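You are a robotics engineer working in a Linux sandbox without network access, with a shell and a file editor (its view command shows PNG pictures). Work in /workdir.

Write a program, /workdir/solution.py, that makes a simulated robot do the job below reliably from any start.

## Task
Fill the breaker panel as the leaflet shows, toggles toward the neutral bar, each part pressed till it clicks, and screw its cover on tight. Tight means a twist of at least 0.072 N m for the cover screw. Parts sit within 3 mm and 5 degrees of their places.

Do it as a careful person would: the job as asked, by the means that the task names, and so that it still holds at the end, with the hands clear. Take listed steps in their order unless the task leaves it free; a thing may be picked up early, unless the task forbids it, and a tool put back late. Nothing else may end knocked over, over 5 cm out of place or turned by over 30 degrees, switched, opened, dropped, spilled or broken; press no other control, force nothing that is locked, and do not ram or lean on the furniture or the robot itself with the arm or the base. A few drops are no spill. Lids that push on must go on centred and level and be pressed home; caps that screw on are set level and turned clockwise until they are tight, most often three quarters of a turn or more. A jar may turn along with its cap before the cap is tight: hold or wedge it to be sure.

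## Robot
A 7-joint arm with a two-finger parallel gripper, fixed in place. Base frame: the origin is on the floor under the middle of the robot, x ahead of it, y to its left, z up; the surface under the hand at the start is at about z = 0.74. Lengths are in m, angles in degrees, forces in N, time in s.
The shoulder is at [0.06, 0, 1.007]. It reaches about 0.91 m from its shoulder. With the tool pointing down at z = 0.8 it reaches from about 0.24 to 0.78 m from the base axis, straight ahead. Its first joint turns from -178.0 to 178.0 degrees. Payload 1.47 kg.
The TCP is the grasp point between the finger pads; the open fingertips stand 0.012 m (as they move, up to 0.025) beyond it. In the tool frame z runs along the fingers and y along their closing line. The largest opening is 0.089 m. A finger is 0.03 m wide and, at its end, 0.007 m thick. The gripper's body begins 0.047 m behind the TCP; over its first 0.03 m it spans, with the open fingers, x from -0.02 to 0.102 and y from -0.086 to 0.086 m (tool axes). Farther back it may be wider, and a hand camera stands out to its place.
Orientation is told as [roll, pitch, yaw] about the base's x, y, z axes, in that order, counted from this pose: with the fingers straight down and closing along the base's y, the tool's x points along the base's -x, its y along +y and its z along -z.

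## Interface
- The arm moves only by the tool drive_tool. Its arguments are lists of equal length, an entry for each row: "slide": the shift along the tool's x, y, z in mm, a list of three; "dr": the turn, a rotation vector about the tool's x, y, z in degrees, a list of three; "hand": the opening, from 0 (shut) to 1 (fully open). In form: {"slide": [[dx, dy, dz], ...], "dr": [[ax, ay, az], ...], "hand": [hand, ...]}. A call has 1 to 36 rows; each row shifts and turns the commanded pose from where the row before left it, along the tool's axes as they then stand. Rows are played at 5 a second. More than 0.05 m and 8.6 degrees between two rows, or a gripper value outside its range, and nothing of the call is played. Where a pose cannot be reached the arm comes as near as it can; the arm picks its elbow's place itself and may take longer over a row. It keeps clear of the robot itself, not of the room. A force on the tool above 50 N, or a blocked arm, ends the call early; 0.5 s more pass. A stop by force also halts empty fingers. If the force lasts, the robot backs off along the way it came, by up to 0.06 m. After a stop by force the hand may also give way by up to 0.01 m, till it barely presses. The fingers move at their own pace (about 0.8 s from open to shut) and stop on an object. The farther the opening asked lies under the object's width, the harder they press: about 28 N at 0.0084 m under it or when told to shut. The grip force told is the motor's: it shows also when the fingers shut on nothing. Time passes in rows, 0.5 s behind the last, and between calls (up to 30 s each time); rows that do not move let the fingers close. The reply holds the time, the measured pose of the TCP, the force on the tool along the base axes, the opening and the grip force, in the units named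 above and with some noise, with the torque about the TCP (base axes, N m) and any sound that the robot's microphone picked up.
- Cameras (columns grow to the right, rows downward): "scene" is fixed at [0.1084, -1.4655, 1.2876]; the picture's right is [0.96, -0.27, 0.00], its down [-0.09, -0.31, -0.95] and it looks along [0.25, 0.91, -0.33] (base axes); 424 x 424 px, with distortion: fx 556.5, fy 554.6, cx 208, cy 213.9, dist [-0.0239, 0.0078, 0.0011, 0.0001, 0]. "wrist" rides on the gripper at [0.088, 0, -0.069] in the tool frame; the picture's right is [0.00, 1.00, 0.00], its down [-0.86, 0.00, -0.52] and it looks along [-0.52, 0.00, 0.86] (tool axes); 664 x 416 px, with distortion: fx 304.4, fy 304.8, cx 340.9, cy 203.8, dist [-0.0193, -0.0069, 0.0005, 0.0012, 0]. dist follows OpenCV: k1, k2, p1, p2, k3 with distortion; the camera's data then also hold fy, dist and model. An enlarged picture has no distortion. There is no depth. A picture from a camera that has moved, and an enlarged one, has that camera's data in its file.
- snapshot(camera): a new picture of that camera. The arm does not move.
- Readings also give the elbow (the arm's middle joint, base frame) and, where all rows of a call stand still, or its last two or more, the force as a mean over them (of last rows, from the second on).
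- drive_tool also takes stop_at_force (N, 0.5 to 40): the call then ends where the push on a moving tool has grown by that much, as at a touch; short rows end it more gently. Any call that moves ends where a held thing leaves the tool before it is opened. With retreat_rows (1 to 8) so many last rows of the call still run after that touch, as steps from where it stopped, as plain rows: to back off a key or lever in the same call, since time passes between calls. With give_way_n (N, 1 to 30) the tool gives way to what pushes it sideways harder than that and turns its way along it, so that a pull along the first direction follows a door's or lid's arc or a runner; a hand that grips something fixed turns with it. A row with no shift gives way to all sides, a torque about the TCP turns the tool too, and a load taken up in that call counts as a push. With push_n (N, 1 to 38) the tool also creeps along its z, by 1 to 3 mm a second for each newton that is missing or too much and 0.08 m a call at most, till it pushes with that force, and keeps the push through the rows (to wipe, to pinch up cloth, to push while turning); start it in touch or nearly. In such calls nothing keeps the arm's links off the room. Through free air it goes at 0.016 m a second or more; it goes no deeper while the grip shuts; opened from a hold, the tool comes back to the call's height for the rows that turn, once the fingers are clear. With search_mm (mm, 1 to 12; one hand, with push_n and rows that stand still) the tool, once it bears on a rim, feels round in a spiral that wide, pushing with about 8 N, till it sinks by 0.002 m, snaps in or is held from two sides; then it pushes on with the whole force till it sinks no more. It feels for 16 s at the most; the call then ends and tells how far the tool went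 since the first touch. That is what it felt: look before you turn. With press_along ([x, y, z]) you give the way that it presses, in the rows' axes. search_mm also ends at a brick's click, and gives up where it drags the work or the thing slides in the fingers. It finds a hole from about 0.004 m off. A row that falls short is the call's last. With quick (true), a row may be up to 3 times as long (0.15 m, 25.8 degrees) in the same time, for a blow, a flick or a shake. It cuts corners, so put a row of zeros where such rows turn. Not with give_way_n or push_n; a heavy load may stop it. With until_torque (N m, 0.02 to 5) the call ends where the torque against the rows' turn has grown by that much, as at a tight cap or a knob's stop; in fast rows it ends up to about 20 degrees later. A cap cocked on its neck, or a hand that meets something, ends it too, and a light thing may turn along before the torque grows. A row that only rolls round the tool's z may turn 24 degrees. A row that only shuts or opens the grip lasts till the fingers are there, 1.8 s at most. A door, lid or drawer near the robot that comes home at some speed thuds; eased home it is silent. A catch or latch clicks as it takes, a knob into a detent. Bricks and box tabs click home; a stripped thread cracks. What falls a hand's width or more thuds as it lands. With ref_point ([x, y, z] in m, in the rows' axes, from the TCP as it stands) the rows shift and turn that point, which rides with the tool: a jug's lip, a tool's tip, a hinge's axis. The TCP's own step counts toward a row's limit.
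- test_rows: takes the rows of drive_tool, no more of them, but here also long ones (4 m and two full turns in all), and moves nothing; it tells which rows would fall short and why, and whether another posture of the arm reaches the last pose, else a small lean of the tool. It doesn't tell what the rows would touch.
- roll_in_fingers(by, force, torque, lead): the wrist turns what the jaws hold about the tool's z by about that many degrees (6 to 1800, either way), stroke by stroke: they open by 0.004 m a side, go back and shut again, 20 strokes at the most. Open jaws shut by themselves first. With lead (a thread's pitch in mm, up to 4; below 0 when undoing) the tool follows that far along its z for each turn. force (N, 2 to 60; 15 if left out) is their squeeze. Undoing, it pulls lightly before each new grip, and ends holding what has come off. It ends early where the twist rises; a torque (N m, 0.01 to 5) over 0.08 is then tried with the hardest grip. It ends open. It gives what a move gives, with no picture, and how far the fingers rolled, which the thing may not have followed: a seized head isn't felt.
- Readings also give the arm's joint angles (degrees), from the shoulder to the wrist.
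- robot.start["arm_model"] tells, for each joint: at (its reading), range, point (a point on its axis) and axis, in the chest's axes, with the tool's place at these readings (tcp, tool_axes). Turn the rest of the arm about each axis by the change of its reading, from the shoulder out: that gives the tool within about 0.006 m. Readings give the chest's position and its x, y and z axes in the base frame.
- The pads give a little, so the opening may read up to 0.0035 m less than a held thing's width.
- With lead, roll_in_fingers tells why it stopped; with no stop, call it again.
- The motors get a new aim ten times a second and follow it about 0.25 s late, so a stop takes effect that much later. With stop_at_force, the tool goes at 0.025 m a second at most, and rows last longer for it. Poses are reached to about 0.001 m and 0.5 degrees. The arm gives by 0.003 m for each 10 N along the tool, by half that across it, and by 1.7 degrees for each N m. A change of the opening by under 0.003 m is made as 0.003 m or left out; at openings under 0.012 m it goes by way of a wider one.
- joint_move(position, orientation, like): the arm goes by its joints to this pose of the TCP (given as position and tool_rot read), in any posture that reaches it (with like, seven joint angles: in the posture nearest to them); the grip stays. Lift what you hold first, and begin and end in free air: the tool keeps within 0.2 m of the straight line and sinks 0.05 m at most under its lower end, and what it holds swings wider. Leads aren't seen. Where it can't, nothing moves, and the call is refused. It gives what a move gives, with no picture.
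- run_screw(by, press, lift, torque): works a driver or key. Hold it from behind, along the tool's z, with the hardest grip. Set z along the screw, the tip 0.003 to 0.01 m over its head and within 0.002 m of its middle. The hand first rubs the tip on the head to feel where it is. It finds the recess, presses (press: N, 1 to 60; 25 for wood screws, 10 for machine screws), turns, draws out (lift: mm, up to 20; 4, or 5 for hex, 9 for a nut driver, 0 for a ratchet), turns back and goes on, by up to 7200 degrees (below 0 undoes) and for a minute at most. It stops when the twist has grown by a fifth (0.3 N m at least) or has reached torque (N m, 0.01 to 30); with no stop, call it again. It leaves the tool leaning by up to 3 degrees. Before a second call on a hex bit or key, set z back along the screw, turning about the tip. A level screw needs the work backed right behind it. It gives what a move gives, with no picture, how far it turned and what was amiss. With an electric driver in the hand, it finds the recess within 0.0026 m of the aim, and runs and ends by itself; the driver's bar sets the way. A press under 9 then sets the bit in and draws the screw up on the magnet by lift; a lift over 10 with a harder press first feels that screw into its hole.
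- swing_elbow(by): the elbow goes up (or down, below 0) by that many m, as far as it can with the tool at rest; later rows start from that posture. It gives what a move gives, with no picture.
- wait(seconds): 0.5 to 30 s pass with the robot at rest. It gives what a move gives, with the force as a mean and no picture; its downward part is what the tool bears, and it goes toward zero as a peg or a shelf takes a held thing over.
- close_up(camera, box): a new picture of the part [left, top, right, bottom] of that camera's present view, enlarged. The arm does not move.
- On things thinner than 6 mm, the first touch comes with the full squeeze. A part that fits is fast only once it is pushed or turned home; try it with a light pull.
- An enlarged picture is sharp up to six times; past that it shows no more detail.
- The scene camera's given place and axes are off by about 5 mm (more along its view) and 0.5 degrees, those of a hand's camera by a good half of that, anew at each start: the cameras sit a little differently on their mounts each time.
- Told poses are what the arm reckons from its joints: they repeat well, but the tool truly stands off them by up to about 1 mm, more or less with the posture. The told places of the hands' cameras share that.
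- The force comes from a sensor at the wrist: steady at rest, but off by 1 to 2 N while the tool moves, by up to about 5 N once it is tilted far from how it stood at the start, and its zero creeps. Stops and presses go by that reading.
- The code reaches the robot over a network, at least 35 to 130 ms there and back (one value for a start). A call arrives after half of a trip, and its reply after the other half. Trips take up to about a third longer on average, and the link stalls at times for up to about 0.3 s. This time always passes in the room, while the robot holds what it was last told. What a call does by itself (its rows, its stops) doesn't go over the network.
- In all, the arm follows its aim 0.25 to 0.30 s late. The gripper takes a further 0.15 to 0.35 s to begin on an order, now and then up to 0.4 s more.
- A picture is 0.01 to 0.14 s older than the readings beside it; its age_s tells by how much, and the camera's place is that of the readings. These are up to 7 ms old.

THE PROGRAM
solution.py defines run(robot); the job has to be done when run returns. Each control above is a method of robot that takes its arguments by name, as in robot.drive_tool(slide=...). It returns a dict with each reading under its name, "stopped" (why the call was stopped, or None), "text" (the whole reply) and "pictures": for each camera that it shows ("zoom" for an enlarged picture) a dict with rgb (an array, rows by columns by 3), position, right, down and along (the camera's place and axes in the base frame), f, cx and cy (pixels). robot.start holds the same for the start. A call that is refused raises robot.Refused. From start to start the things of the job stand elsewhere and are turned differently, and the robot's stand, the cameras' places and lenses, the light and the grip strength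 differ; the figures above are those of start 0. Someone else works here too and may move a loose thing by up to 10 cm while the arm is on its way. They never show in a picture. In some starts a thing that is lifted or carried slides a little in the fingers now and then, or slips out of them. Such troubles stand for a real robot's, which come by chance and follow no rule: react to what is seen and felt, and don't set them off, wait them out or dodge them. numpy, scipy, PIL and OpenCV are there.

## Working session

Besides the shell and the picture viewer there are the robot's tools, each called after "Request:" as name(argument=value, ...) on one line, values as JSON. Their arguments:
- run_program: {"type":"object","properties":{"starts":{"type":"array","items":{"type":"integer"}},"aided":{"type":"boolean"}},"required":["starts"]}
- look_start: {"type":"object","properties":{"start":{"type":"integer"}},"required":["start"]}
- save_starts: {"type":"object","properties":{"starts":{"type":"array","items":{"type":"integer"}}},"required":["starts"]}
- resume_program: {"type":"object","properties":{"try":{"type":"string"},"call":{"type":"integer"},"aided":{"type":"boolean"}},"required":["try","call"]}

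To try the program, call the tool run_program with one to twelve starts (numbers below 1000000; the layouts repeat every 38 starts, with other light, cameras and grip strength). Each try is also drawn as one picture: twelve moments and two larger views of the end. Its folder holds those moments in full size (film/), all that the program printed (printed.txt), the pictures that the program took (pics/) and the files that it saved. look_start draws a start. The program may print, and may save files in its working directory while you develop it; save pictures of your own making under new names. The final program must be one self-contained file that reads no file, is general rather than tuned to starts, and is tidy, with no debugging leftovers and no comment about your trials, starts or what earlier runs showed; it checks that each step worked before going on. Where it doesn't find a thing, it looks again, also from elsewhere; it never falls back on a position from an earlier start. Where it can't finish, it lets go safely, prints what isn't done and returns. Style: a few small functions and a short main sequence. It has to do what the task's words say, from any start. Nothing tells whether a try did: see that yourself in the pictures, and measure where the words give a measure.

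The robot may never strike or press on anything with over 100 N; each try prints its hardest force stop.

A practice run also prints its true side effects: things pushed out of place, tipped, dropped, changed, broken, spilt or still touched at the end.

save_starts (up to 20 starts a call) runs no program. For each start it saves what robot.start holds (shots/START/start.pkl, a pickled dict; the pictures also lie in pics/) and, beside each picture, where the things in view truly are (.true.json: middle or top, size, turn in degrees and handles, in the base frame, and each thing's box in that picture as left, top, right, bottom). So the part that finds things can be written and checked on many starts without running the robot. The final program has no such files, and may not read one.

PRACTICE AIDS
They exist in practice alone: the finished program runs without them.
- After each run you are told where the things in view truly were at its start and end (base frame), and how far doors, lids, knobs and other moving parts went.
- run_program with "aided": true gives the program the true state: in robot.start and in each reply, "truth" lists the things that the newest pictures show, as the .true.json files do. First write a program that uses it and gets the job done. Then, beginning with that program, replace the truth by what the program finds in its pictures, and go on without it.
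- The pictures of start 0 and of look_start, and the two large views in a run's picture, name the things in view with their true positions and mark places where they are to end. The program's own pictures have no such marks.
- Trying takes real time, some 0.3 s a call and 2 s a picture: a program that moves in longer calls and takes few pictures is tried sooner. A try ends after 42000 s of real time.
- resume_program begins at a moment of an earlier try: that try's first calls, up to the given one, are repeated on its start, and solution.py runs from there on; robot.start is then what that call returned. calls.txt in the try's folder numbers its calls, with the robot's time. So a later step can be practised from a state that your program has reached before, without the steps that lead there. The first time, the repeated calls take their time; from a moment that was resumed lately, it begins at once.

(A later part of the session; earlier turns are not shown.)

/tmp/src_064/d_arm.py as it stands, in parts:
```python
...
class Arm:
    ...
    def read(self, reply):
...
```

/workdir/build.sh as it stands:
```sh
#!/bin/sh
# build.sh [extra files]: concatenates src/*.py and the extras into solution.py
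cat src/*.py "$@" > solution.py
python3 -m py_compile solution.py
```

```bash
cd /workdir && cat src/f_handling.py
```

```text
# ---------------------------------------------------------------- taking and putting down

PLAY, HOVER, STEEPEST = 12.0, 75.0, 77.0
Grip = collections.namedtuple("Grip", "pose width flaw play", defaults=[PLAY])
SIGHT = unit([-88, 0, 85])


def pinches(middle, across, width, depths, sides=(0,), angles=range(0, 360, 15), rolls=(0, 180), flaw=0):
    """Tool poses in a thing's frame that close across it; the first depth and the first side are the best."""
    axes = frame(middle, across, -UP if across[2] == 0 else [1, 0, 0])
    return [Grip(axes @ turn(y=angle) @ turn(z=roll) @ shift(side, 0, depth - tip_reach(width)), width,
                 flaw + abs(depth - depths[0]) + abs(side - sides[0]) / 2)
            for depth, side, angle, roll in itertools.product(depths, sides, angles, rolls)]


# The grips by which the parts are fitted.
FITTING = {BAR: pinches([0, 0, 0], [1, 0, 0], 12, [0], angles=[0]),
           **dict.fromkeys([BREAKER, BLANK], pinches([0, 0, 53], [1, 0, 0], 38, [7], [5], angles=[0], rolls=[180])),
           COVER: pinches([HANDLE, 0, 12], [1, 0, 0], 12, [3], angles=[0]),
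           SCREW: pinches([0, 0, 0], [0, 1, 0], 9, [3], [12.5], angles=[-80], rolls=[180])}


def is_sound(shape, grip):
    """Whether both pads bear on the thing, and nothing else of the hand comes near it."""
    hand, tip = hand_shape(grip.width + 6), tip_reach(grip.width)
    for side in (1 - grip.width / 2, grip.width / 2 - 1):
        pad = [[x, side, tip - back] for x in range(-14, 15, 2) for back in range(1, 30, 2)]
        if 4 * np.sum(shape.distance(at(grip.pose, pad)) < 0) < 45:
            return False
    return min(shape.distance(at(grip.pose, hand.points)).min(),
               hand.distance(at(inv(grip.pose), shape.points)).min()) > 1.4


def scoops(bench, screw, margin):
    """Grips of a lying screw with the fingertips just off what it lies on; it turns to fit as they shut."""
    ends, reach = at(screw.pose, [[0, 0, 0], [0, 0, -15]]), tip_reach(9)
    tilts = [(pitch, 0) for pitch in range(-32, 33, 8)] + list(itertools.product((0, 16, -16), (12, -12)))
    for spin, (pitch, lean) in itertools.product(square_spins(bench), tilts):
        axes = shift(*ends[0]) @ turn(z=spin) @ DOWN @ turn(y=pitch) @ turn(x=lean)
        spread, askew = at(inv(axes) @ screw.pose, SCREW.corners)[:, 1], abs(axes[:3, 1] @ screw.pose[:3, 2])
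        opening = round(np.ptp(spread) + 5)
        for side, rise in itertools.product(np.arange(-13.5, 14, 1.5), (0, 2, 5)):
            pose = axes @ shift(side, (spread.max() + spread.min()) / 2, -reach)
            pose = pose @ shift(z=(screw.lowest + rise - hand_at(pose, opening).lowest) / pose[2, 2])
            x, _, z = at(inv(pose), ends).T
            head, tip = np.minimum(15 - np.abs(x), reach - z)
            hold = min(head, tip + 2 if askew > 0.75 else 4, 4)
            if hold >= 1.5:
                flaw = 6 * (4 - hold) + 8 * askew + abs(lean) / 3 + abs(side) / 10 + bench.rng.uniform(0, 3)
                yield Grip(inv(screw.pose) @ shift(z=margin + 0.1) @ pose, 9, flaw, opening - 9)


def square_spins(bench):
    """Headings all round, among them those that are square to the panel."""
    return heading(bench.panel.pose[:3, 0]) + np.arange(0, 360, 15)


@functools.lru_cache(maxsize=None)
def grips_for(shape):
    """All the ways to hold a thing of that shape."""
    if shape is COVER:
        grips = (pinches([HANDLE, 0, 12], [1, 0, 0], 12, (6, 2, -2, -5), (0, 8, -8))
                 + pinches([HANDLE, 0, 12], [0, 1, 0], 48, (6, 2, -2, -5), (0, 6, -6), flaw=10))
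    elif shape is BAR:
        shape = Shape(BAR.solids[:1])
        grips = [grip._replace(flaw=grip.flaw + 20 * (grip.pose[1, :3] @ SIGHT) ** 8)
                 for y in (0, 15, -15, 30, -30) for across, width in (([1, 0, 0], 12), ([0, 0, 1], 16))
                 for grip in pinches([0, y, 0], across, width, (3, -1, -5, -9), flaw=abs(y) / 5)]
    else:
        grips = (pinches([0, 0, 26], [1, 0, 0], 72, (7, 2, -2, -6), (0, 7, -7))
                 + pinches([0, 0, 53], [1, 0, 0], 38, (6, 1, -3, -7), (0, 5, -5, 10, -10), flaw=15)
                 + pinches([12, 0, 30], [0, 0, 1], 60, (7, 2, -2, -6), (0, 6, -6, 12, -12), flaw=20))
        for x, z in ((0, 50), (22, 25), (-22, 25), (0, 15)):
            grips += pinches([x, 0, z], [0, 1, 0], 24, (8, 0), flaw=25)
    grips = [grip for grip in grips if is_sound(shape, grip)]
    return grips + [grip._replace(flaw=grip.flaw + 30, play=6) for grip in grips]


def slant(pose):
    """How far the tool is tilted from straight down."""
    return np.degrees(np.arccos(np.clip(-pose[2, 2], -1, 1)))


def backed_off(pose):
    return pose @ shift(z=-HOVER)


def lifted(pose):
    return shift(z=HOVER) @ pose


def has_access(bench, place, grip, obstacles, margin):
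    """Whether the hand can work by a grip on a thing at a place, with the ways to it from behind and above free."""
    pose, kinematics = place @ grip.pose, bench.arm.kinematics
    shut = hand_at(pose, grip.width)
    if shut.lowest < TABLE + 1.4 or clearance(shut, obstacles, margin, table=False) < margin:
        return False
    ways = between(backed_off(pose), pose, 19)[::-1] + between(pose, lifted(pose), 25)
    if any(clearance(hand_at(stop, grip.width + grip.play), obstacles, margin, table=False) < margin for stop in ways):
        return False
    joints = kinematics.posture(pose)
    return (joints is not None and clearance(kinematics.wrist(joints), obstacles) > 15
            and all(kinematics.follow(stop, joints) is not None
                    for stop in (backed_off(pose), lifted(pose), shift(z=-8) @ pose)))


def usable(bench, thing, grips, rest, margin):
    """The grips, the best first, by which a thing can be taken as it lies and be put down as rest lies."""
    slants = np.array([[slant(lying.pose @ grip.pose) for lying in (thing, rest)] for grip in grips])
    whims = bench.rng.uniform(0, 6 * max(0, bench.setbacks - 1), len(grips))
    for n in np.argsort([grip.flaw for grip in grips] + (slants ** 2).sum(1) / 200 + whims):
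        if (slants[n].max() < STEEPEST and hand_at(rest.pose @ grips[n].pose, grips[n].width).lowest > TABLE + 1.4
                and has_access(bench, thing.pose, grips[n], bench.obstacles(thing), margin)):
            yield grips[n]


def free_places(bench, thing):
    """Open places on the table: roomy, near, away from the table's edge and not beyond the panel, if may be."""
    places = Chart(shift(z=TABLE + 2), (150, 700), (-600, 600), 20).points.reshape(-1, 3)
    room = np.min([other.shape.distance(at(inv(other.pose), places)) for other in bench.obstacles(thing)], 0)
    edge = inset(bench.table, places)
    reach = np.linalg.norm((places - bench.arm.kinematics.points[0])[:, :2], axis=1)
    back = inv(bench.panel.pose)
    beyond = PANEL.screen(at(back, places), at(back, [*thing.middle[:2], TABLE + 2])) > 0
    cost = (np.abs(reach - 450) / 6 + np.linalg.norm(places - thing.middle, axis=1) / 15
            - np.minimum(room, 90) - np.minimum(edge, 150) / 2 + 40 * beyond)
    cost[np.minimum(room, edge) < min(thing.shape.radius + 5, 105)] = np.inf
    for _ in range(8):
        if np.isfinite(cost.min()):
            place = places[cost.argmin()]
            cost[np.linalg.norm(places - place, axis=1) < 60] = np.inf
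            yield place - 2 * UP


def stagings(bench, thing, grip, rest):
    """Where a thing held by a grip can be put down turned by rest."""
    others = bench.obstacles(thing)
    for place in free_places(bench, thing):
        outward = unit((place - bench.arm.kinematics.points[0]) * [1, 1, 0])
        staged = [resting(thing.kind, turn(z=angle) @ rest, place) for angle in range(0, 360, 30)]
        for goal in sorted(staged, key=lambda goal: -outward @ (goal.pose @ grip.pose)[:3, :3] @ [1, 0, 3]):
            if (not bench.arm.kinematics.is_cramped(backed_off(goal.pose @ grip.pose))
                    and clearance(goal, others, 5, table=False) >= 5 and inset(bench.table, goal.corners).min() > -10
                    and has_access(bench, goal.pose, grip._replace(play=PLAY), others, 10)):
                yield goal


def next_rests(thing):
    """How a thing is to be put down next on its way to standing upright."""
    if thing.shape is BAR and abs(thing.pose[2, 1]) < 0.5 and thing.pose[2, 2] < 0.5:
        return ON_SIDE
    return UPRIGHT


def ways_on(bench, thing, margin):
    """Grips that bring a thing nearer to its place, each with the rest that follows (None for the place)."""
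    if thing.stray and thing.shape is not COVER:
        return
    if thing.pose[2, 2] > 0.5 or thing.shape is SCREW:
        yield from ((grip, None) for grip in usable(bench, thing, FITTING[thing.shape], thing, margin))
        return
    yield from ways_over(bench, thing, next_rests(thing), margin)


def is_on_head(thing):
    return thing.shape is SCREW and thing.pose[2, 2] < -0.8


def settled(thing):
    """A thing as it will lie once it is let go."""
    if thing.shape is not SCREW:
        return thing
    return resting("screw", turn(z=heading(thing.pose[:3, 2])) @ LYING, [*thing.middle[:2], TABLE])


def ways_over(bench, thing, rests, margin):
    """The best few grips that take a thing over into each of the rests."""
    grips = list(scoops(bench, thing, margin)) if thing.shape is SCREW else grips_for(thing.shape)
    for rest in rests:
        after = resting(thing.kind, rest, TABLE * UP)
        for grip in itertools.islice(usable(bench, thing, grips, after, margin), 6):
            yield grip, rest


def ways_out(bench, thing):
    """The best level shifts of a thing with their merits: not blocked, and ending in reach with room round it."""
    probes = np.vstack([ring(thing.shape.radius + more, z) for more, z in ((3, 1), (9, 1), (12, 8), (22, 8), (32, 8))])
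    middle, obstacles = thing.middle, bench.obstacles(thing)

    def merit(way):
        block = min(clearance(thing.moved(shift(*way * k / 8 + 2 * UP)), obstacles, 0) for k in range(1, 9))
        room = np.sum(~hidden(middle + way + probes, middle + way, obstacles))
        return room + 8 * block - np.linalg.norm(way) / 10 - 0.7 * bench.arm.kinematics.beyond(middle + way)

    ways = np.vstack([ring(length, 0) for length in (10, 18, 30, 50, 80)])
    ways = ways[~hidden(middle + ways, middle, obstacles)]
    return sorted(zip(map(merit, ways), ways), key=lambda pair: -pair[0])[:20]


def sweeps(bench, thing):
    """Ways to move a thing with a fingertip behind it or on its top: merit, grip, shift and number of strokes."""
    centre = np.zeros(3) if thing.shape is SCREW else thing.shape.middle
    top = at(thing.pose, centre) + 200 * thing.shape.screen(centre[None], centre + 200 * thing.pose[2, :3])[0] * UP
    corners, height = thing.corners - thing.middle, 13 if is_on_head(thing) else 1.6
    kinematics = bench.arm.kinematics
    far, outward = kinematics.beyond(thing.middle), unit((thing.middle - kinematics.points[0]) * [1, 1, 0])
    lean = turn(*min(45, far / 2.7) * cross(outward, UP))
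    for (merit, way), spin, finger in itertools.product(ways_out(bench, thing), square_spins(bench), (0, 1, -1)):
        axes, ahead, width = lean @ turn(z=spin) @ DOWN, unit(way), 50 * abs(finger)
        half, along = np.array([15, 3.5 if finger else 7]), np.abs(ahead @ axes[:3, :2]) + 1e-6
        tool = shift(z=half @ np.abs(axes[2, :2])) @ axes @ shift(0, finger * (width / 2 + 3.5), -tip_reach(width))
        rear = ((corners + (corners[:, 2:] - corners[:, 2].min()) * lean[:3, 2] * [-1, -1, 0]) @ ahead).min()
        behind = [*thing.middle[:2], thing.lowest + height] + ahead * (rear - half @ along)
        for side, gap_left in itertools.product((0, 4, -4), (2, 0, -2)):
            pose = shift(*behind + side * cross(UP, ahead) - gap_left * ahead) @ tool
            yield merit + 8 + half[::-1] @ along - abs(side) + 2 * gap_left, Grip(pose, width, 0, 0), way, 1
        for back in range(-12, 13, 3):
            pose = shift(*top - back * np.sign(ahead @ axes[:3, 0]) * axes[:3, 0]) @ tool
            yield merit + min((half + [back, 0]) / along) / 2 - 5, Grip(pose, width, 0, 0), way, 3


def rake(arm, pose, legs):
    """Lowers the fingertip toward a pose before each leg of a level way, and lifts it after the last."""
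    if not arm.move(shift(z=10) @ pose, 5, stop_at_force=4):
        for leg in legs:
            arm.move(shift(z=pose[2, 3] - 4 - arm.aim[2, 3]) @ arm.aim, 1, stop_at_force=3)
            arm.move(shift(*leg) @ arm.aim, 3, stop_at_force=15)
    arm.move(shift(z=12) @ arm.aim)


def sweep(bench, thing):
    """Moves a thing that can't be gripped toward the open."""
    arm, others = bench.arm, bench.obstacles(thing)
    for _, grip, way, strokes in sorted(sweeps(bench, thing), key=lambda option: bench.rng.uniform(0, 5) - option[0]):
        if all(has_access(bench, shift(*way * share), grip, others, 1.0) for share in (0, 1, 0.7, 0.4, 0.2)):
            arm.grip(grip.width)
            bench.hover(grip.pose, lifted)
            for _ in range(strokes):
                rake(arm, grip.pose, [way - UP] if strokes > 1 else [5 * unit(way), way - 5 * unit(way)])
            arm.move(lifted(arm.aim), 10)
            return


def next_move(bench, thing):
    """The grip to take a thing by, and where to put it down if it can't go to its place yet."""
    aside, margins = sorted(KINDS[thing.kind].rests, key=lambda rest: -rest[2, :3] @ thing.pose[2, :3]), (5, 1.2)
    if thing.shape is SCREW:
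        aside, margins = [attitude(thing.pose)], (2.4, 1.4) * (thing.stray or not is_on_head(thing))
    awkward = []
    for grip, rest in itertools.chain(ways_on(bench, thing, 5), ways_on(bench, thing, 1.5),
                                      *[ways_over(bench, thing, aside, margin) for margin in margins]):
        if rest is None:
            return grip, None
        for goal in itertools.islice(stagings(bench, thing, grip, rest), 24):
            with bench.without(thing):
                if any(ways_on(bench, settled(goal), 5)):
                    if bench.arm.could_glide(thing.pose @ grip.pose, goal.pose @ grip.pose):
                        return grip, goal
                    awkward.append((grip, goal))
    if awkward:
        return awkward[0]
    sweep(bench, thing)
    raise Trouble(f"the {thing.kind} part could not be gripped where it lay")


def locate(bench, known, kind):
    """The handiest of the known parts of a kind, as it lies now."""
    if kind == "screw":
        known.sort(key=lambda thing: thing.stray)
    else:
        known = sorted(known, key=lambda t: np.linalg.norm(t.middle[:2]) - 1000 * t.pose[2, 2] - 3000 * t.stray)[:1]
    for old in known:
        thing = old if old.stray and kind != "screw" else inspect(bench, old)
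        bench.loose.remove(old)
        if thing:
            doubles = [other for other in known if np.linalg.norm(other.middle - thing.middle) < 20]
            bench.loose = [other for other in bench.loose if other not in doubles] + [thing]
            return thing
    raise Trouble(f"no {kind} part is in sight")


def take(bench, thing, grip):
    """Checks a thing's place from just behind the grip, and grips it."""
    arm, others = bench.arm, bench.obstacles(thing)
    arm.grip(grip.width + grip.play)
    bench.hover(thing.pose @ grip.pose, backed_off)
    view = bench.picture(thing.middle, thing.shape.radius + 10)
    slack = 1.5 if thing.shape is SCREW else 4
    if not thing.stray and refit(thing, [view], (slack, slack, 0, 0, 0, 3), others) < 0.45:
        raise Trouble(f"the {thing.kind} part is not where it was")
    pose = thing.pose @ grip.pose
    if arm.move(shift(z=2 * (thing.shape is SCREW)) @ pose, 5, stop_at_force=5):
        raise Trouble(f"something is in the way to the {thing.kind} part")
    if thing.shape is SCREW:
        arm.move(shift(z=-5) @ pose, 1, stop_at_force=2)
    arm.grip(0)
    scooped = thing.shape is SCREW and grip.flaw > 0
    if not (3.5 < arm.width < 19 if scooped else abs(arm.width - grip.width) < (5.5 if thing.stray else 3)):
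        raise Trouble(f"the fingers missed the {thing.kind} part")
    bench.loose.remove(thing)
    arm.load = Thing(thing.kind, thing.shape, inv(grip.pose))
    goals = itertools.chain([thing], stagings(bench, thing, grip, attitude(thing.pose)))
    bench.ways_back = itertools.cycle(goal.pose @ grip.pose for goal in goals)


def carry(bench, goal):
    """Takes the load over its goal."""
    arm = bench.arm
    pose = goal @ inv(arm.load.pose)
    if not arm.glide([pose, backed_off(pose)], bench.obstacles()):
        arm.move(lifted(arm.aim), 15)
        bench.hover(pose, lifted)


def check_load(bench):
    """Sees how the load sits in the fingers; gives that view, or None if it has shifted too far."""
    arm = bench.arm
    view = bench.picture(at(arm.pose, arm.load.middle), arm.load.shape.radius + 25)
    held = arm.load.moved(view.hand.pose)
    slack = (0, 0.3, 2.1, 0, 2, 0) if held.shape is SCREW else (4, 1, 4, 0, 6, 0)
    if refit(held, [view], slack, axes=view.hand.pose) < 0.55:
        return None
    arm.load = held.moved(inv(view.hand.pose))
    return view


def release(bench, things, play=PLAY):
    """Opens the fingers, notes the load among the things, and backs off."""
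    arm = bench.arm
    things.append(arm.load.moved(arm.pose))
    arm.load = None
    arm.grip(arm.width + play)
    if arm.move(backed_off(arm.aim), 15):
        arm.move(lifted(arm.aim), 10)
    return things[-1]


def put(bench, goal):
    """Sets the load down on the table, also if it has shifted in the fingers."""
    arm = bench.arm
    carry(bench, goal.pose)
    seen = goal.shape is SCREW or check_load(bench)
    pose = goal.pose @ inv(arm.load.pose)
    early = arm.move(shift(z=18 if goal.shape is SCREW else 10) @ pose, 5, stop_at_force=5)
    arm.move(shift(z=-3) @ pose, 1, stop_at_force=2.5)
    thing = release(bench, bench.loose)
    if early or not seen:
        raise Trouble(f"the {goal.kind} part did not come down as it should")
    thing.pose = goal.pose
    return thing


def fetch(bench, kind):
    """Gets a part into the hand as it is to be fitted, by way of the table as often as that takes."""
    thing = locate(bench, [thing for thing in bench.loose if thing.kind == kind], kind)
    for _ in range(5):
        grip, goal = next_move(bench, thing)
        take(bench, thing, grip)
        if goal is None:
            return
        unsure, thing = thing.stray or thing.shape is SCREW, put(bench, goal)
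        if unsure:
            thing = locate(bench, [thing], kind)
    raise Trouble(f"the {kind} part does not come upright")


def recover(bench):
    """Puts a load back where it was taken, or at a further call elsewhere, and gets the hand clear."""
    arm = bench.arm
    if arm.load:
        pose = next(bench.ways_back)
        arm.move(arm.raised(arm.aim, 110), 10)
        carry(bench, shift(z=35) @ pose @ arm.load.pose)
        arm.move(shift(z=-3) @ pose, 3, stop_at_force=3)
        release(bench, bench.loose)
    elif arm.pose[2, 3] < TABLE + 110:
        arm.grip(min(89, arm.width + PLAY))
        away = lifted if arm.kinematics.is_cramped(backed_off(arm.aim)) else backed_off
        arm.move(away(arm.aim), 10)
```

```bash
cd /workdir && awk 'length > 120 {print FILENAME": "FNR}' src/*.py; cat src/*.py > /tmp/plain.py; python3 - <<'E'
import ast,re,collections
src=open('/tmp/plain.py').read()
t=ast.parse(src)
names=collections.Counter(re.findall(r'[A-Za-z_][A-Za-z_0-9]*',src))
for n in ast.walk(t):
    if isinstance(n,(ast.FunctionDef,ast.ClassDef)) and names[n.name]<2: print('unused def',n.name)
    if isinstance(n,ast.Name) and isinstance(n.ctx,ast.Store) and names[n.id]<2: print('unused',n.id,n.lineno)
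    if isinstance(n,ast.Attribute) and isinstance(n.ctx,ast.Store) and names[n.attr]<2: print('unused attr',n.attr,n.lineno)
    if isinstance(n,ast.arg) and names[n.arg]<2: print('unused arg',n.arg,n.lineno)
E
cat dev/F; cat dev/ctx.sh; for s in 238 239 231; do echo == $s; grep -n Trouble runs/064_start$s/log.txt | cut -c1-160; done
```

```text
#!/bin/sh
sed -E 's/stop_at_force/saf/; s/until_torque/ut/; s/ M\[[^]]*\]//; s/ J\[[^]]*\]//; s/: the force on the tool.*//' | cut -c1-${1:-150}
#!/bin/sh
# ctx.sh log pattern before after [width]
n=$(grep -n -- "$2" $1 | head -1 | cut -d: -f1); [ -z "$n" ] && { echo none; exit; }
a=$((n-$3)); [ $a -lt 1 ] && a=1
sed -n ${a},$((n+$4))p $1 | dev/F ${5:-150}
== 238
== 239
== 231
```

```bash
cd /workdir && ls runs/064_start238 | grep -v '^v[0-9]' ; for s in 238 239 231; do echo == $s; grep -n -i trouble runs/064_start$s/printed.txt | cut -c1-160; done; cat dev/debug.py dev/full.py
```

```text
calls.txt
film
film.png
log.txt
pics
printed.txt
solution.py
views.pkl
== 238
1:Trouble: the bar part has slipped out.
2:Trouble: the bar part is not where it was.
3:Trouble: no bar part is in sight.
4:Trouble: no bar part is in sight.
5:Trouble: the blue part has slipped out.
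== 239
1:Trouble: the red part has slipped out.
2:Trouble: the red part has slipped out.
3:Trouble: something is in the way to the red part.
4:Trouble: something is in the way to the red part.
5:Trouble: the blue part has slipped out.
== 231
1:Trouble: no screw part is in sight.

# ======== dev only
import pickle, time, sys, glob, traceback
class Rec:
    def __init__(s,r): s.r=r; s.start=r.start; s.Refused=r.Refused; s.n=0; s.clock=0; s.log=open('log.txt','w'); s.views=[]
    def __getattr__(s,name):
        f=getattr(s.r,name)
        def g(**k):
            try: r=f(**k)
            except s.Refused as e: s.log.write(f'   refused {name} {str(e)[:80]}\n'); raise
            if name=='test_rows':
                s.n+=1
                if 'every row is in reach' not in r: s.log.write(f'   test_rows {r["text"][18:30]} {r["text"].split("(")[1][:32]}\n')
                return r
            s.n+=1; s.clock=r.get('clock',s.clock); s.last=r
            if 'position' not in r and 'heard' in r['text']: s.log.write(f'   {name} '+str([l for l in r['text'].split('\n') if 'heard' in l])+'\n')
            if 'position' in r:
                ex=[l[:170 if 'limit' in l else 60] for l in r['text'].split('\n') if not l.startswith(('stops so far','hardest press','clock','position','tool_rot','force','mean force','moment','grip_','joint','elbow','chest'))]
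                o={a:b for a,b in k.items() if a not in('slide','dr','hand','position','orientation','like')}
                s.log.write(f"  {s.n} {s.clock} {name[:5]}{len(k.get('hand',[]))} {o or ''} {np.round(np.multiply(r['position'],1000),1).tolist()} {r['tool_rot']} F{r.get('mean force',r['force'])} M{r['moment']} w{r['grip_width']*1000:.1f} J{[round(j) for j in r['joint angles']]} {ex or ''}\n"); s.log.flush()
            return r
        return g
R=None
def log(*a):
    t=' '.join(str(np.round(x,2).tolist()) if isinstance(x,(np.ndarray,float,np.floating)) else str(x) for x in a); R.log.write(f'[{R.n} {R.clock}] {t}\n'); R.log.flush()
def six(T): return np.r_[T[:3,3],rotvec(T)].round(1)
_pic=Bench.picture
def picture(s,*a,**k):
    v=_pic(s,*a,**k); v.n=R.n; cv2.imwrite(f'v{R.n:04d}.png',v.rgb.astype(np.uint8)[:,:,::-1])
    R.views.append(dict(n=R.n,told=v.told,f=v.f,centre=v.centre,hand=v.hand.pose,w=s.arm.width,fix=s.fix.copy(),who='<'.join(f.name for f in traceback.extract_stack()[-2:-7:-1] if f.name not in('g','<listcomp>')),things=freeze(s.fixed+s.loose),load=freeze([s.arm.load] if s.arm.load else []),table=freeze([s.table] if s.table else []),fits=[]))
    pickle.dump(R.views,open('views.pkl','wb')); return v
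Bench.picture=picture
def freeze(ts): return [(x.kind,x.pose.copy(),None if x.shape is PANEL or (x.kind in KINDS and x.shape is KINDS[x.kind].shape) else [o.corners for o in x.shape.solids]) for x in ts]
def thaw(ts): return [Thing(k,Shape([Solid(x) for x in c]) if c else PANEL if k=='panel' else KINDS[k].shape,P) for k,P,c in ts]
def fitlog(_fit):
  def fit(thing,views,slack,*a,**k):
    P=thing.pose.copy(); q=_fit(thing,views,slack,*a,**k); who=sys._getframe(1).f_code.co_name
    if who not in('spot','fallen','calibrate','leaflet_in','refit','screw_near'):
        A=k.get('axes'); A=np.eye(4) if A is None else A; C=shift(*at(P,thing.shape.middle)); C[:3,:3]=A[:3,:3]
        log('fit',who,thing.kind,'q',float(q),six(inv(C)@thing.pose@inv(P)@C)); R.views[-1]['fits'].append(('row' if thing.shape is ROW else thing.kind,P,thing.pose.copy(),q)); pickle.dump(R.views,open('views.pkl','wb'))
    return q
  return fit
fit=fitlog(fit); refit=fitlog(refit)
_glide=Arm.glide
def glide(s,*a):
    t=time.process_time(); r=_glide(s,*a); log('glide',r,'cpu',time.process_time()-t); return r
Arm.glide=glide
def traced(name):
    f=globals()[name]
    def g(*a,**k):
        t=time.process_time()
        try: r=f(*a,**k)
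        except Trouble as e: log(name,'TROUBLE',e); raise
        if name=='next_move': log(name,a[1].kind,a[1].middle.round(),'w',r[0].width,'play',r[0].play,'flaw',r[0].flaw,'slant',slant(a[1].pose@r[0].pose),*(('->',slant(r[1].pose@r[0].pose),r[1].middle.round()) if r[1] else ()),'cpu',time.process_time()-t)
        elif name=='locate': log(name,r.kind,r.middle.round(1),'up',r.pose[2,:3].round(1),'stray'*r.stray)
        elif name=='fallen': log(name,a[2],*((r.middle.round(),r.pose[2,:3].round(1),edge_quality(a[0],r,a[3])) if r else [None]),'cpu',time.process_time()-t)
        elif name=='screws_on': log(name,[at(inv(a[2].pose),x.middle).round().tolist() for x in r])
        elif name=='screw_near': log(name,*((at(inv(a[2].pose),r.pose[:3,3]),r.pose[2,2],edge_quality(a[0],r,a[3])) if r else [None]))
        elif name in('head_height','has_screw'): log(name,r)
        elif name=='sweep': log('swept cpu',time.process_time()-t)
        elif name=='press': log(name,r,'aim-off',(inv(a[1])@a[0].pose)[:3,3],'clicks',a[0].clicks,a[2])
        elif name=='survey': log(name,[(x.kind,*x.middle[:2].round().astype(int).tolist()) for x in a[0].loose],'cpu',time.process_time()-t)
        elif name=='calibrate': log(name,r,six(a[0].pose))
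        return r
    globals()[name]=g
for name in ('next_move','locate','survey','calibrate','take','put','press_home','recover','fit_cover','set_screw','tighten','fallen','screws_on','screw_near','press','clear_box','sweep','head_height','has_screw'): traced(name)
def checkpoint(b,tag):
    pickle.dump(dict(n=R.n,fix=b.fix,mounts=b.mounts,mount=b.mount,lens={k:v for k,v in b.lens.items()},fixed=freeze(b.fixed),loose=freeze(b.loose),table=freeze([b.table]),wanted=b.wanted,aim=b.arm.aim,opening=b.arm.opening,pose=b.arm.pose,kin=b.arm.kinematics.__dict__,last={k:v for k,v in R.last.items() if k!='pictures'},arm={k:getattr(b.arm,k) for k in('pose','width','joints','force','moment','stopped','text')}),open(f'ck_{tag}.pkl','wb')); log('CHECKPOINT',tag)
def restore(robot,path):
    d=pickle.load(open(path,'rb')); b=Bench.__new__(Bench); a=b.arm=Arm.__new__(Arm); a.robot=b.robot=robot; a.kinematics=Kinematics.__new__(Kinematics); a.kinematics.__dict__=d['kin']; a.load=None
    a.__dict__.update(d['arm']); a.aim=d['aim']; a.opening=d['opening']; b.fix=d['fix']; b.mounts=d.get('mounts',[d['mount']]); b.lens=d['lens']; b.fixed=thaw(d['fixed']); b.loose=thaw(d['loose']); b.table=thaw(d['table'])[0]; b.panel=b.fixed[1]; b.wanted=d['wanted']; b.surveys=1; R.n=d['n']
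    return b
_run=run
def run(robot):
    global R; R=Rec(robot)
    _persist=persist
    def logged(b,step,*a):
        R.bench=b; log('STEP',step.__name__,*a); return _persist(b,step,*a)
    globals()['persist']=logged
    try: _run(R)
    except Exception: log('CRASH',traceback.format_exc()); raise
    log('END','clicks',R.bench.arm.clicks); print('clicks',R.bench.arm.clicks)
```

```bash
cd /workdir && grep -n -E '^\[' runs/064_start238/log.txt | grep -v -E 'glide|fit ' | sed -n 1,40p | cut -c1-230; echo; dev/ctx.sh runs/064_start239/log.txt 'something is in the way' 14 3 170
```

```text
1:[0 0] STEP begin
11:[17 26.5] calibrate 0.35 [483.3, 20.7, 740.4, 0.0, 0.0, -0.0]
20:[32 52.3] survey [('cover', 514, 368), ('blue', 286, 44), ('red', 453, -185), ('green', 385, -446), ('white', 373, -294), ('red', 263, -261), ('blue', 476, -290), ('red', 268, -101), ('bar', 614, 161), ('clutter', 466, -362), (
21:[32 52.3] STEP clear_box
29:[45 99.0] screws_on []
30:[45 99.0] STEP fit_bar
36:[47 102.4] locate bar [615.9, 161.0, 746.0] up [1.0, 0.0, 0.0] 
37:[47 102.4] next_move bar [616.0, 161.0, 746.0] w 16 play 12.0 flaw 10.84 slant 15.0 -> 75.0 [330.0, 360.0, 790.0] cpu 1.22
44:[54 118.0] put TROUBLE the bar part has slipped out
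54:[69 137.3] survey [('cover', 514, 369), ('blue', 286, 43), ('red', 263, -260), ('green', 384, -446), ('white', 373, -294), ('red', 454, -185), ('blue', 477, -290), ('red', 268, -100), ('bar', 614, 162), ('clutter', 465, -363), 
64:[77 176.7] fallen bar [615.0, 162.0, 747.0] [1.0, -0.0, -0.2] 0.6899999976158142 cpu 26.53
65:[77 176.7] locate bar [616.1, 161.1, 746.0] up [1.0, 0.0, 0.0] 
66:[77 176.7] next_move bar [616.0, 161.0, 746.0] w 16 play 12.0 flaw 10.84 slant 15.0 -> 75.0 [330.0, 360.0, 790.0] cpu 0.34
79:[89 229.5] next_move bar [330.0, 360.0, 790.0] w 12 play 12.0 flaw 12.0 slant 45.0 -> 45.0 [330.0, 360.0, 750.0] cpu 0.16
85:[94 237.2] take TROUBLE the bar part is not where it was
100:[120 290.8] fallen bar None cpu 47.43
272:[126 330.1] survey [('cover', 514, 369), ('blue', 476, -290), ('red', 453, -185), ('green', 384, -446), ('white', 372, -294), ('red', 263, -260), ('blue', 286, 45), ('red', 268, -100), ('clutter', 464, -362), ('clutter', 615, 
273:[126 330.1] locate TROUBLE no bar part is in sight
288:[152 402.5] fallen red None cpu 26.87
294:[160 443.9] fallen bar None cpu 48.16
466:[166 482.5] survey [('cover', 514, 369), ('blue', 476, -290), ('red', 453, -185), ('green', 384, -445), ('white', 372, -294), ('red', 263, -260), ('blue', 286, 44), ('red', 269, -100), ('clutter', 466, -363), ('clutter', 615, 
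467:[166 482.5] locate TROUBLE no bar part is in sight
482:[192 559.9] fallen blue None cpu 12.51
488:[200 586.8] fallen red None cpu 31.49
494:[208 632.2] fallen bar None cpu 45.32
666:[214 671.3] survey [('cover', 514, 369), ('blue', 286, 43), ('red', 263, -260), ('green', 385, -446), ('white', 373, -294), ('red', 454, -184), ('blue', 476, -291), ('red', 269, -100), ('bar', 322, 360), ('clutter', 463, -363)
742:[220 688.5] locate bar [322.0, 360.1, 790.0] up [0.0, 1.0, 0.0] 
743:[220 688.5] next_move bar [322.0, 360.0, 790.0] w 12 play 12.0 flaw 12.0 slant 45.0 -> 45.0 [330.0, 360.0, 750.0] cpu 0.15
756:[232 724.1] next_move bar [330.0, 360.0, 750.0] w 12 play 12.0 flaw 0.0 slant 0.0 cpu 0.01
775:[248 755.7] press True aim-off [-0.24, 0.86, 0.35] clicks 1 1
778:[250 758.7] STEP fit_breaker blue 76.2
780:[252 760.7] locate blue [287.8, 43.2, 752.2] up [0.0, -1.0, 0.0] 
781:[252 760.7] next_move blue [288.0, 43.0, 752.0] w 72 play 12.0 flaw 8.5 slant 30.0 -> 60.0 [330.0, 360.0, 775.0] cpu 3.15
788:[259 783.5] put TROUBLE the blue part has slipped out
798:[274 802.1] survey [('cover', 514, 369), ('blue', 357, 268), ('red', 453, -185), ('green', 384, -446), ('white', 372, -294), ('red', 263, -260), ('blue', 476, -290), ('red', 268, -100), ('clutter', 466, -362), ('clutter', 615,
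804:[282 827.7] locate blue [358.2, 269.2, 752.2] up [0.0, -1.0, 0.0] 
805:[282 827.7] next_move blue [358.0, 269.0, 752.0] w 72 play 12.0 flaw 3.5 slant 45.0 -> 45.0 [330.0, 360.0, 775.0] cpu 0.26
819:[295 863.1] next_move blue [330.0, 360.0, 775.0] w 38 play 12.0 flaw 0.0 slant 0.0 cpu 0.01
841:[314 891.2] press True aim-off [0.63, -0.4, -0.25] clicks 2 2
844:[316 894.4] STEP fit_breaker red 50.8

  316 614.8 drive1  [535.7, 15.4, 817.4] [0.0, 0.7, 90.1] F[-5.1, -0.7, 15.5] w38.1 
  317 615.5 drive1  [535.1, 14.6, 816.5] [-0.1, 0.5, 90.1] F[-3.4, -1.5, 18.2] w38.1 ['heard: snap']
  318 616.3 drive1  [535.2, 14.5, 816.5] [-0.1, 0.4, 90.1] F[0.2, 0.0, 0.9] w38.1 
[318 616.3] press True aim-off [1.01, -0.71, -0.86] clicks 5 5
  319 617.6 drive2  [535.1, 14.5, 816.5] [-0.1, 0.4, 90.1] F[-0.16, 0.6, 0.08] w50.0 
  320 619.4 drive6  [534.8, 15.4, 891.7] [-0.1, 0.4, 90.1] F[-0.6, 0.5, -0.3] w50.0 
[320 619.4] STEP fit_breaker red -25.4
  321 621.0 joint0  [657.6, 64.5, 909.0] [0.3, 18.1, 90.2] F[1.2, 0.5, -1.1] w50.0 
[322 621.0] locate red [657.1, 4.9, 752.2] up [0.0, -1.0, 0.0] 
[322 621.0] next_move red [657.0, 5.0, 752.0] w 72 play 12.0 flaw 12.5 slant 15.0 -> 75.0 [430.0, -480.0, 775.0] cpu 0.68
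  323 624.3 drive2  [657.4, 64.4, 909.1] [0.2, 18.1, 90.3] F[1.19, 0.59, -1.02] w84.0 
  324 627.4 joint0  [679.3, 8.5, 842.2] [0.1, -14.9, -170.1] F[-0.6, 0.0, -0.7] w84.0 
[325 627.4] fit take red q 0.89 [-0.3, -0.2, 0.0, -0.0, 0.0, -0.2]
  326 632.5 drive16 {'saf': 5} [660.8, 5.6, 774.5] [0.2, -14.9, -170.2] F[-0.7, 0.1, -0.5] w84.0 ['stopped in row 16
[326 632.5] take TROUBLE something is in the way to the red part
  327 633.6 drive2  [661.0, 5.6, 774.8] [0.2, -14.9, -170.2] F[-0.58, -0.06, -0.53] w88.9 
  328 635.8 drive8  [679.9, 9.1, 847.1] [0.2, -14.9, -170.2] F[-0.4, 0.1, -0.7] w88.9 
  329 637.9 drive2  [679.6, 8.5, 847.1] [0.2, -14.9, -170.5] F[-0.33, -0.13, -0.36] w0.0 
```

```bash
cd /workdir && grep -n -B4 'something is in the way' runs/064_start239/log.txt | cut -c1-330; sed -n 1,40p dev/lib.py
```

```text
345-  323 624.3 drive2  [657.4, 64.4, 909.1] [0.2, 18.1, 90.3] F[1.19, 0.59, -1.02] M[-0.14, 0.17, -0.07] w84.0 J[16, 31, -5, 85, -16, 69, 108] 
346-  324 627.4 joint0  [679.3, 8.5, 842.2] [0.1, -14.9, -170.1] F[-0.6, 0.0, -0.7] M[-0.01, -0.04, 0.0] w84.0 J[1, 51, 1, 60, -3, 84, -7] 
347-[325 627.4] fit take red q 0.89 [-0.3, -0.2, 0.0, -0.0, 0.0, -0.2]
348-  326 632.5 drive16 {'stop_at_force': 5} [660.8, 5.6, 774.5] [0.2, -14.9, -170.2] F[-0.7, 0.1, -0.5] M[-0.01, -0.07, 0.0] w84.0 J[1, 51, 1, 72, -3, 72, -7] ['stopped in row 16: the force on the tool changed by as much ']
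349:[326 632.5] take TROUBLE something is in the way to the red part
--
367-  350 669.8 drive2  [658.6, 1.6, 920.5] [-0.1, -3.7, 101.3] F[-1.03, 0.63, -0.26] M[-0.1, -0.15, -0.02] w84.0 J[-2, 28, 0, 87, 4, 66, 76] 
368-  351 672.2 joint0  [679.4, 8.4, 842.6] [-0.2, -15.0, -170.3] F[-0.4, -0.2, -0.3] M[0.01, -0.05, -0.01] w84.0 J[1, 51, 0, 60, -2, 84, -8] 
369-[352 672.2] fit take red q 0.88 [-0.2, 0.3, 0.0, -0.0, 0.0, -0.1]
370-  353 677.9 drive16 {'stop_at_force': 5} [660.2, 5.2, 770.6] [-0.2, -14.8, -170.4] F[-1.4, -0.3, 0.0] M[0.04, -0.15, -0.02] w84.0 J[1, 51, 0, 72, -2, 71, -7] ['stopped in row 16: the force on the tool changed by as much ']
371:[353 677.9] take TROUBLE something is in the way to the red part
import pickle,time,glob,json,sys,os
exec(''.join(open(f).read() for f in sorted(glob.glob('/workdir/src/*.py'))))
def mk(d,fix,w=89):
    T=d['told']; return View(dict(position=T[:3,3]/1000,down=T[:3,1],along=T[:3,2],f=d['f'],cx=d['centre'][0],cy=d['centre'][1],rgb=d['rgb']),fix,hand_at(d['hand'],d.get('w',w)))
def draw(v,things,scale=1):
    im=cv2.resize(v.rgb.astype(np.uint8)[:,:,::-1],None,fx=scale,fy=scale,interpolation=cv2.INTER_CUBIC)
    for t in things:
        m,h=edge_pieces(v,t,[])
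        for a,b in zip(v.pixels(at(t.pose,m-h)),v.pixels(at(t.pose,m+h))):
            cv2.line(im,tuple((((a+.5)*scale-.5)*16).round().astype(int)),tuple((((b+.5)*scale-.5)*16).round().astype(int)),(0,255,0) if t.kind!='other' else (255,0,255),1,cv2.LINE_AA,4)
    return im
def sheet(ims,n,out='/tmp/a.png',s=1):
    ims=[cv2.resize(i,None,fx=s,fy=s,interpolation=cv2.INTER_AREA) for i in ims]
    h=max(i.shape[0] for i in ims);w=max(i.shape[1] for i in ims)
    M=np.zeros((h*((len(ims)+n-1)//n),w*n,3),np.uint8)
    for k,i in enumerate(ims): M[k//n*h:k//n*h+i.shape[0],k%n*w:k%n*w+i.shape[1]]=i
    cv2.imwrite(out,M)
def survey(s):
    f=sorted(glob.glob(f'/workdir/runs/*_start{s}/survey.pkl'))[-1]; d=pickle.load(open(f,'rb'))
    fix=np.eye(4); cal=[mk(x,fix) for x in d['cal']]; sv=[mk(x,fix,0) for x in d['survey']]
    p=Thing('panel',PANEL,pickle.load(open('/workdir/dev/panels.pkl','rb'))[s]); p.pose[2,3]=740; calibrate(p,cal+([sv[2]] if len(cal)<6 else [])); survey.leaflet=mk(d['leaflet'],fix) if 'leaflet' in d else None
    return p,cal,sv

def truth(s):
    out={}
    for c in ('scene','wrist'):
        for t in json.load(open(f'/workdir/shots/{s}/pics/000_{c}.true.json'))['things']: out[tuple(t['centre'])]=t
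    return list(out.values())
def dims(make,p0,cases,spans=(1.5,1,.6,.6),free=(1,1,0,0,0,1)):
    """cases: list of (view, pose, others); make(params)->(lines, occluding shape or None). Fits params and a small pose change per case."""
    p=np.array(p0,float); n=len(p); fr=np.nonzero(free)[0]; X=np.zeros((len(cases),6))
    for span in spans:
        lines,occ=make(p); lines=np.array(lines,float); mid,half,idx=pieces(lines,7); frac=np.linalg.norm(mid-lines[idx,0],axis=1)/np.linalg.norm(lines[idx,1]-lines[idx,0],axis=1); M=[]
        for k,(v,pose,others) in enumerate(cases):
            P=pose@motion(X[k]); ok=v.sees(at(P,mid),others+([Thing('x',occ,P)] if occ else []))
            if ok.sum()<6: continue
            f,ac,w=edges_near(v,at(P,mid[ok]),half[ok]@P[:3,:3].T,span); M.append((k,ok,f,ac,w/v.scale(P[:3,3])/(.3*span)))
        def res(x):
            L=np.array(make(x[:n],True)[0] if make.__code__.co_argcount>1 else make(x[:n])[0],float); m=L[idx,0]+(L[idx,1]-L[idx,0])*frac[:,None]; X[:,fr]=x[n:].reshape(len(cases),-1)
            return np.concatenate([((cases[k][0].pixels(at(cases[k][1]@motion(X[k]),m[ok]))-f)*ac).sum(1)*w for k,ok,f,ac,w in M]+[(x[:n]-p0)/3,x[n:]/2])
```

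```bash
cd /workdir && python3 - <<'E'
import cv2,numpy as np,glob
fs=['runs/064_start239/v0322.png','runs/064_start239/v0325.png','runs/064_start239/v0352.png']
ims=[cv2.resize(cv2.imread(f),(560,350)) for f in fs]
cv2.imwrite('/tmp/a.png',np.hstack(ims))
E
sed -n 371,400p runs/064_start239/log.txt | grep -E '^\[|drive' | dev/F 170 | tail -14
```

```text
[376 713.1] fit inspect red q 0.87 [-0.2, 0.4, 0.0, 0.0, 0.0, -0.1]
[376 713.1] locate red [657.0, 5.0, 752.2] up [0.0, -1.0, 0.0] 
[376 713.1] next_move red [657.0, 5.0, 752.0] w 72 play 12.0 flaw 12.5 slant 15.0 -> 75.0 [430.0, -480.0, 775.0] cpu 0.48
  377 715.8 drive2  [656.8, 2.6, 920.4] [0.0, -3.7, 93.3] F[-0.58, 0.41, 0.06] w84.0 
[379 718.4] fit take red q 0.88 [0.3, -0.1, 0.0, -0.0, 0.0, -0.2]
  380 723.4 drive15 {'saf': 5} [659.0, 5.3, 769.6] [0.0, -14.9, -170.4] F[-0.5, -0.1, -0.5] w84.0 
  381 725.2 drive2  [659.0, 5.5, 769.7] [0.0, -14.9, -170.4] F[-0.37, -0.07, -0.21] w72.1 
  383 734.0 drive36  [412.5, -480.7, 818.3] [1.1, 75.0, -179.2] F[-0.6, 6.0, -1.9] w72.1 
[383 734.0] glide True cpu 0.87
[384 734.0] fit check_load red q 0.84 [0.2, -0.2, 6.1, 0.0, -0.0, 0.0]
  385 736.9 drive6 {'saf': 5} [406.4, -481.0, 789.7] [0.9, 74.9, -179.3] F[-0.8, 5.8, -1.7] w72.1 
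  386 740.1 drive13 {'saf': 2.5} [406.8, -480.3, 778.8] [0.7, 74.9, -179.5] F[-0.8, 5.9, -0.4] w72.1 ['stopped in row 13
  387 741.7 drive2  [406.8, -480.3, 778.8] [0.7, 74.9, -179.5] F[-0.74, 6.06, -0.7] w83.6 
  388 743.2 drive5  [333.7, -479.9, 798.3] [0.6, 74.9, -179.6] F[-0.6, 6.8, -0.7] w83.6 
```

View /tmp/a.png

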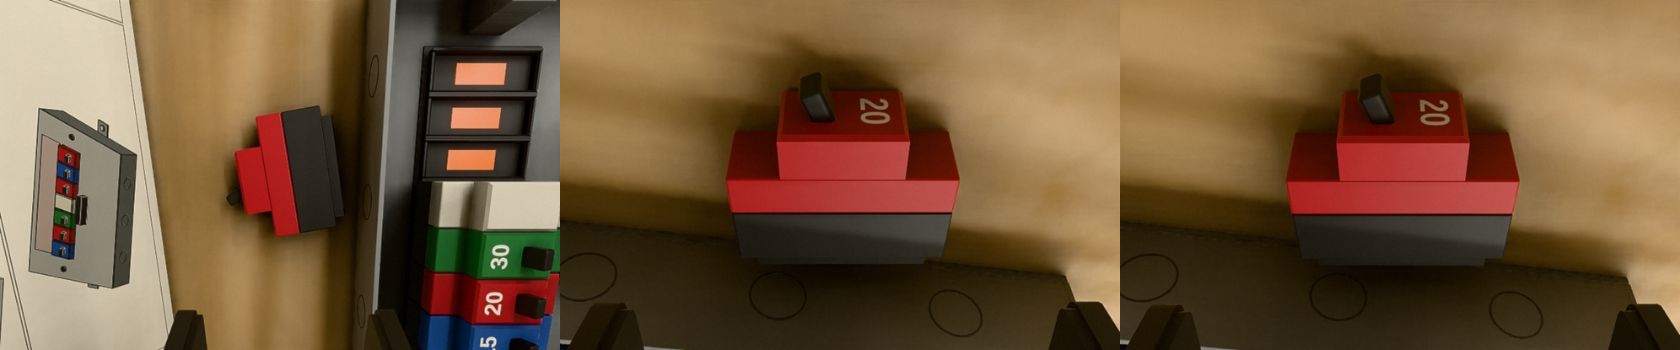

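```bash
cd /workdir && ./build.sh dev/debug.py dev/full.py && df -h /workdir | tail -1
```

```text
/dev/vda        252G   13G   69G  16% /
```

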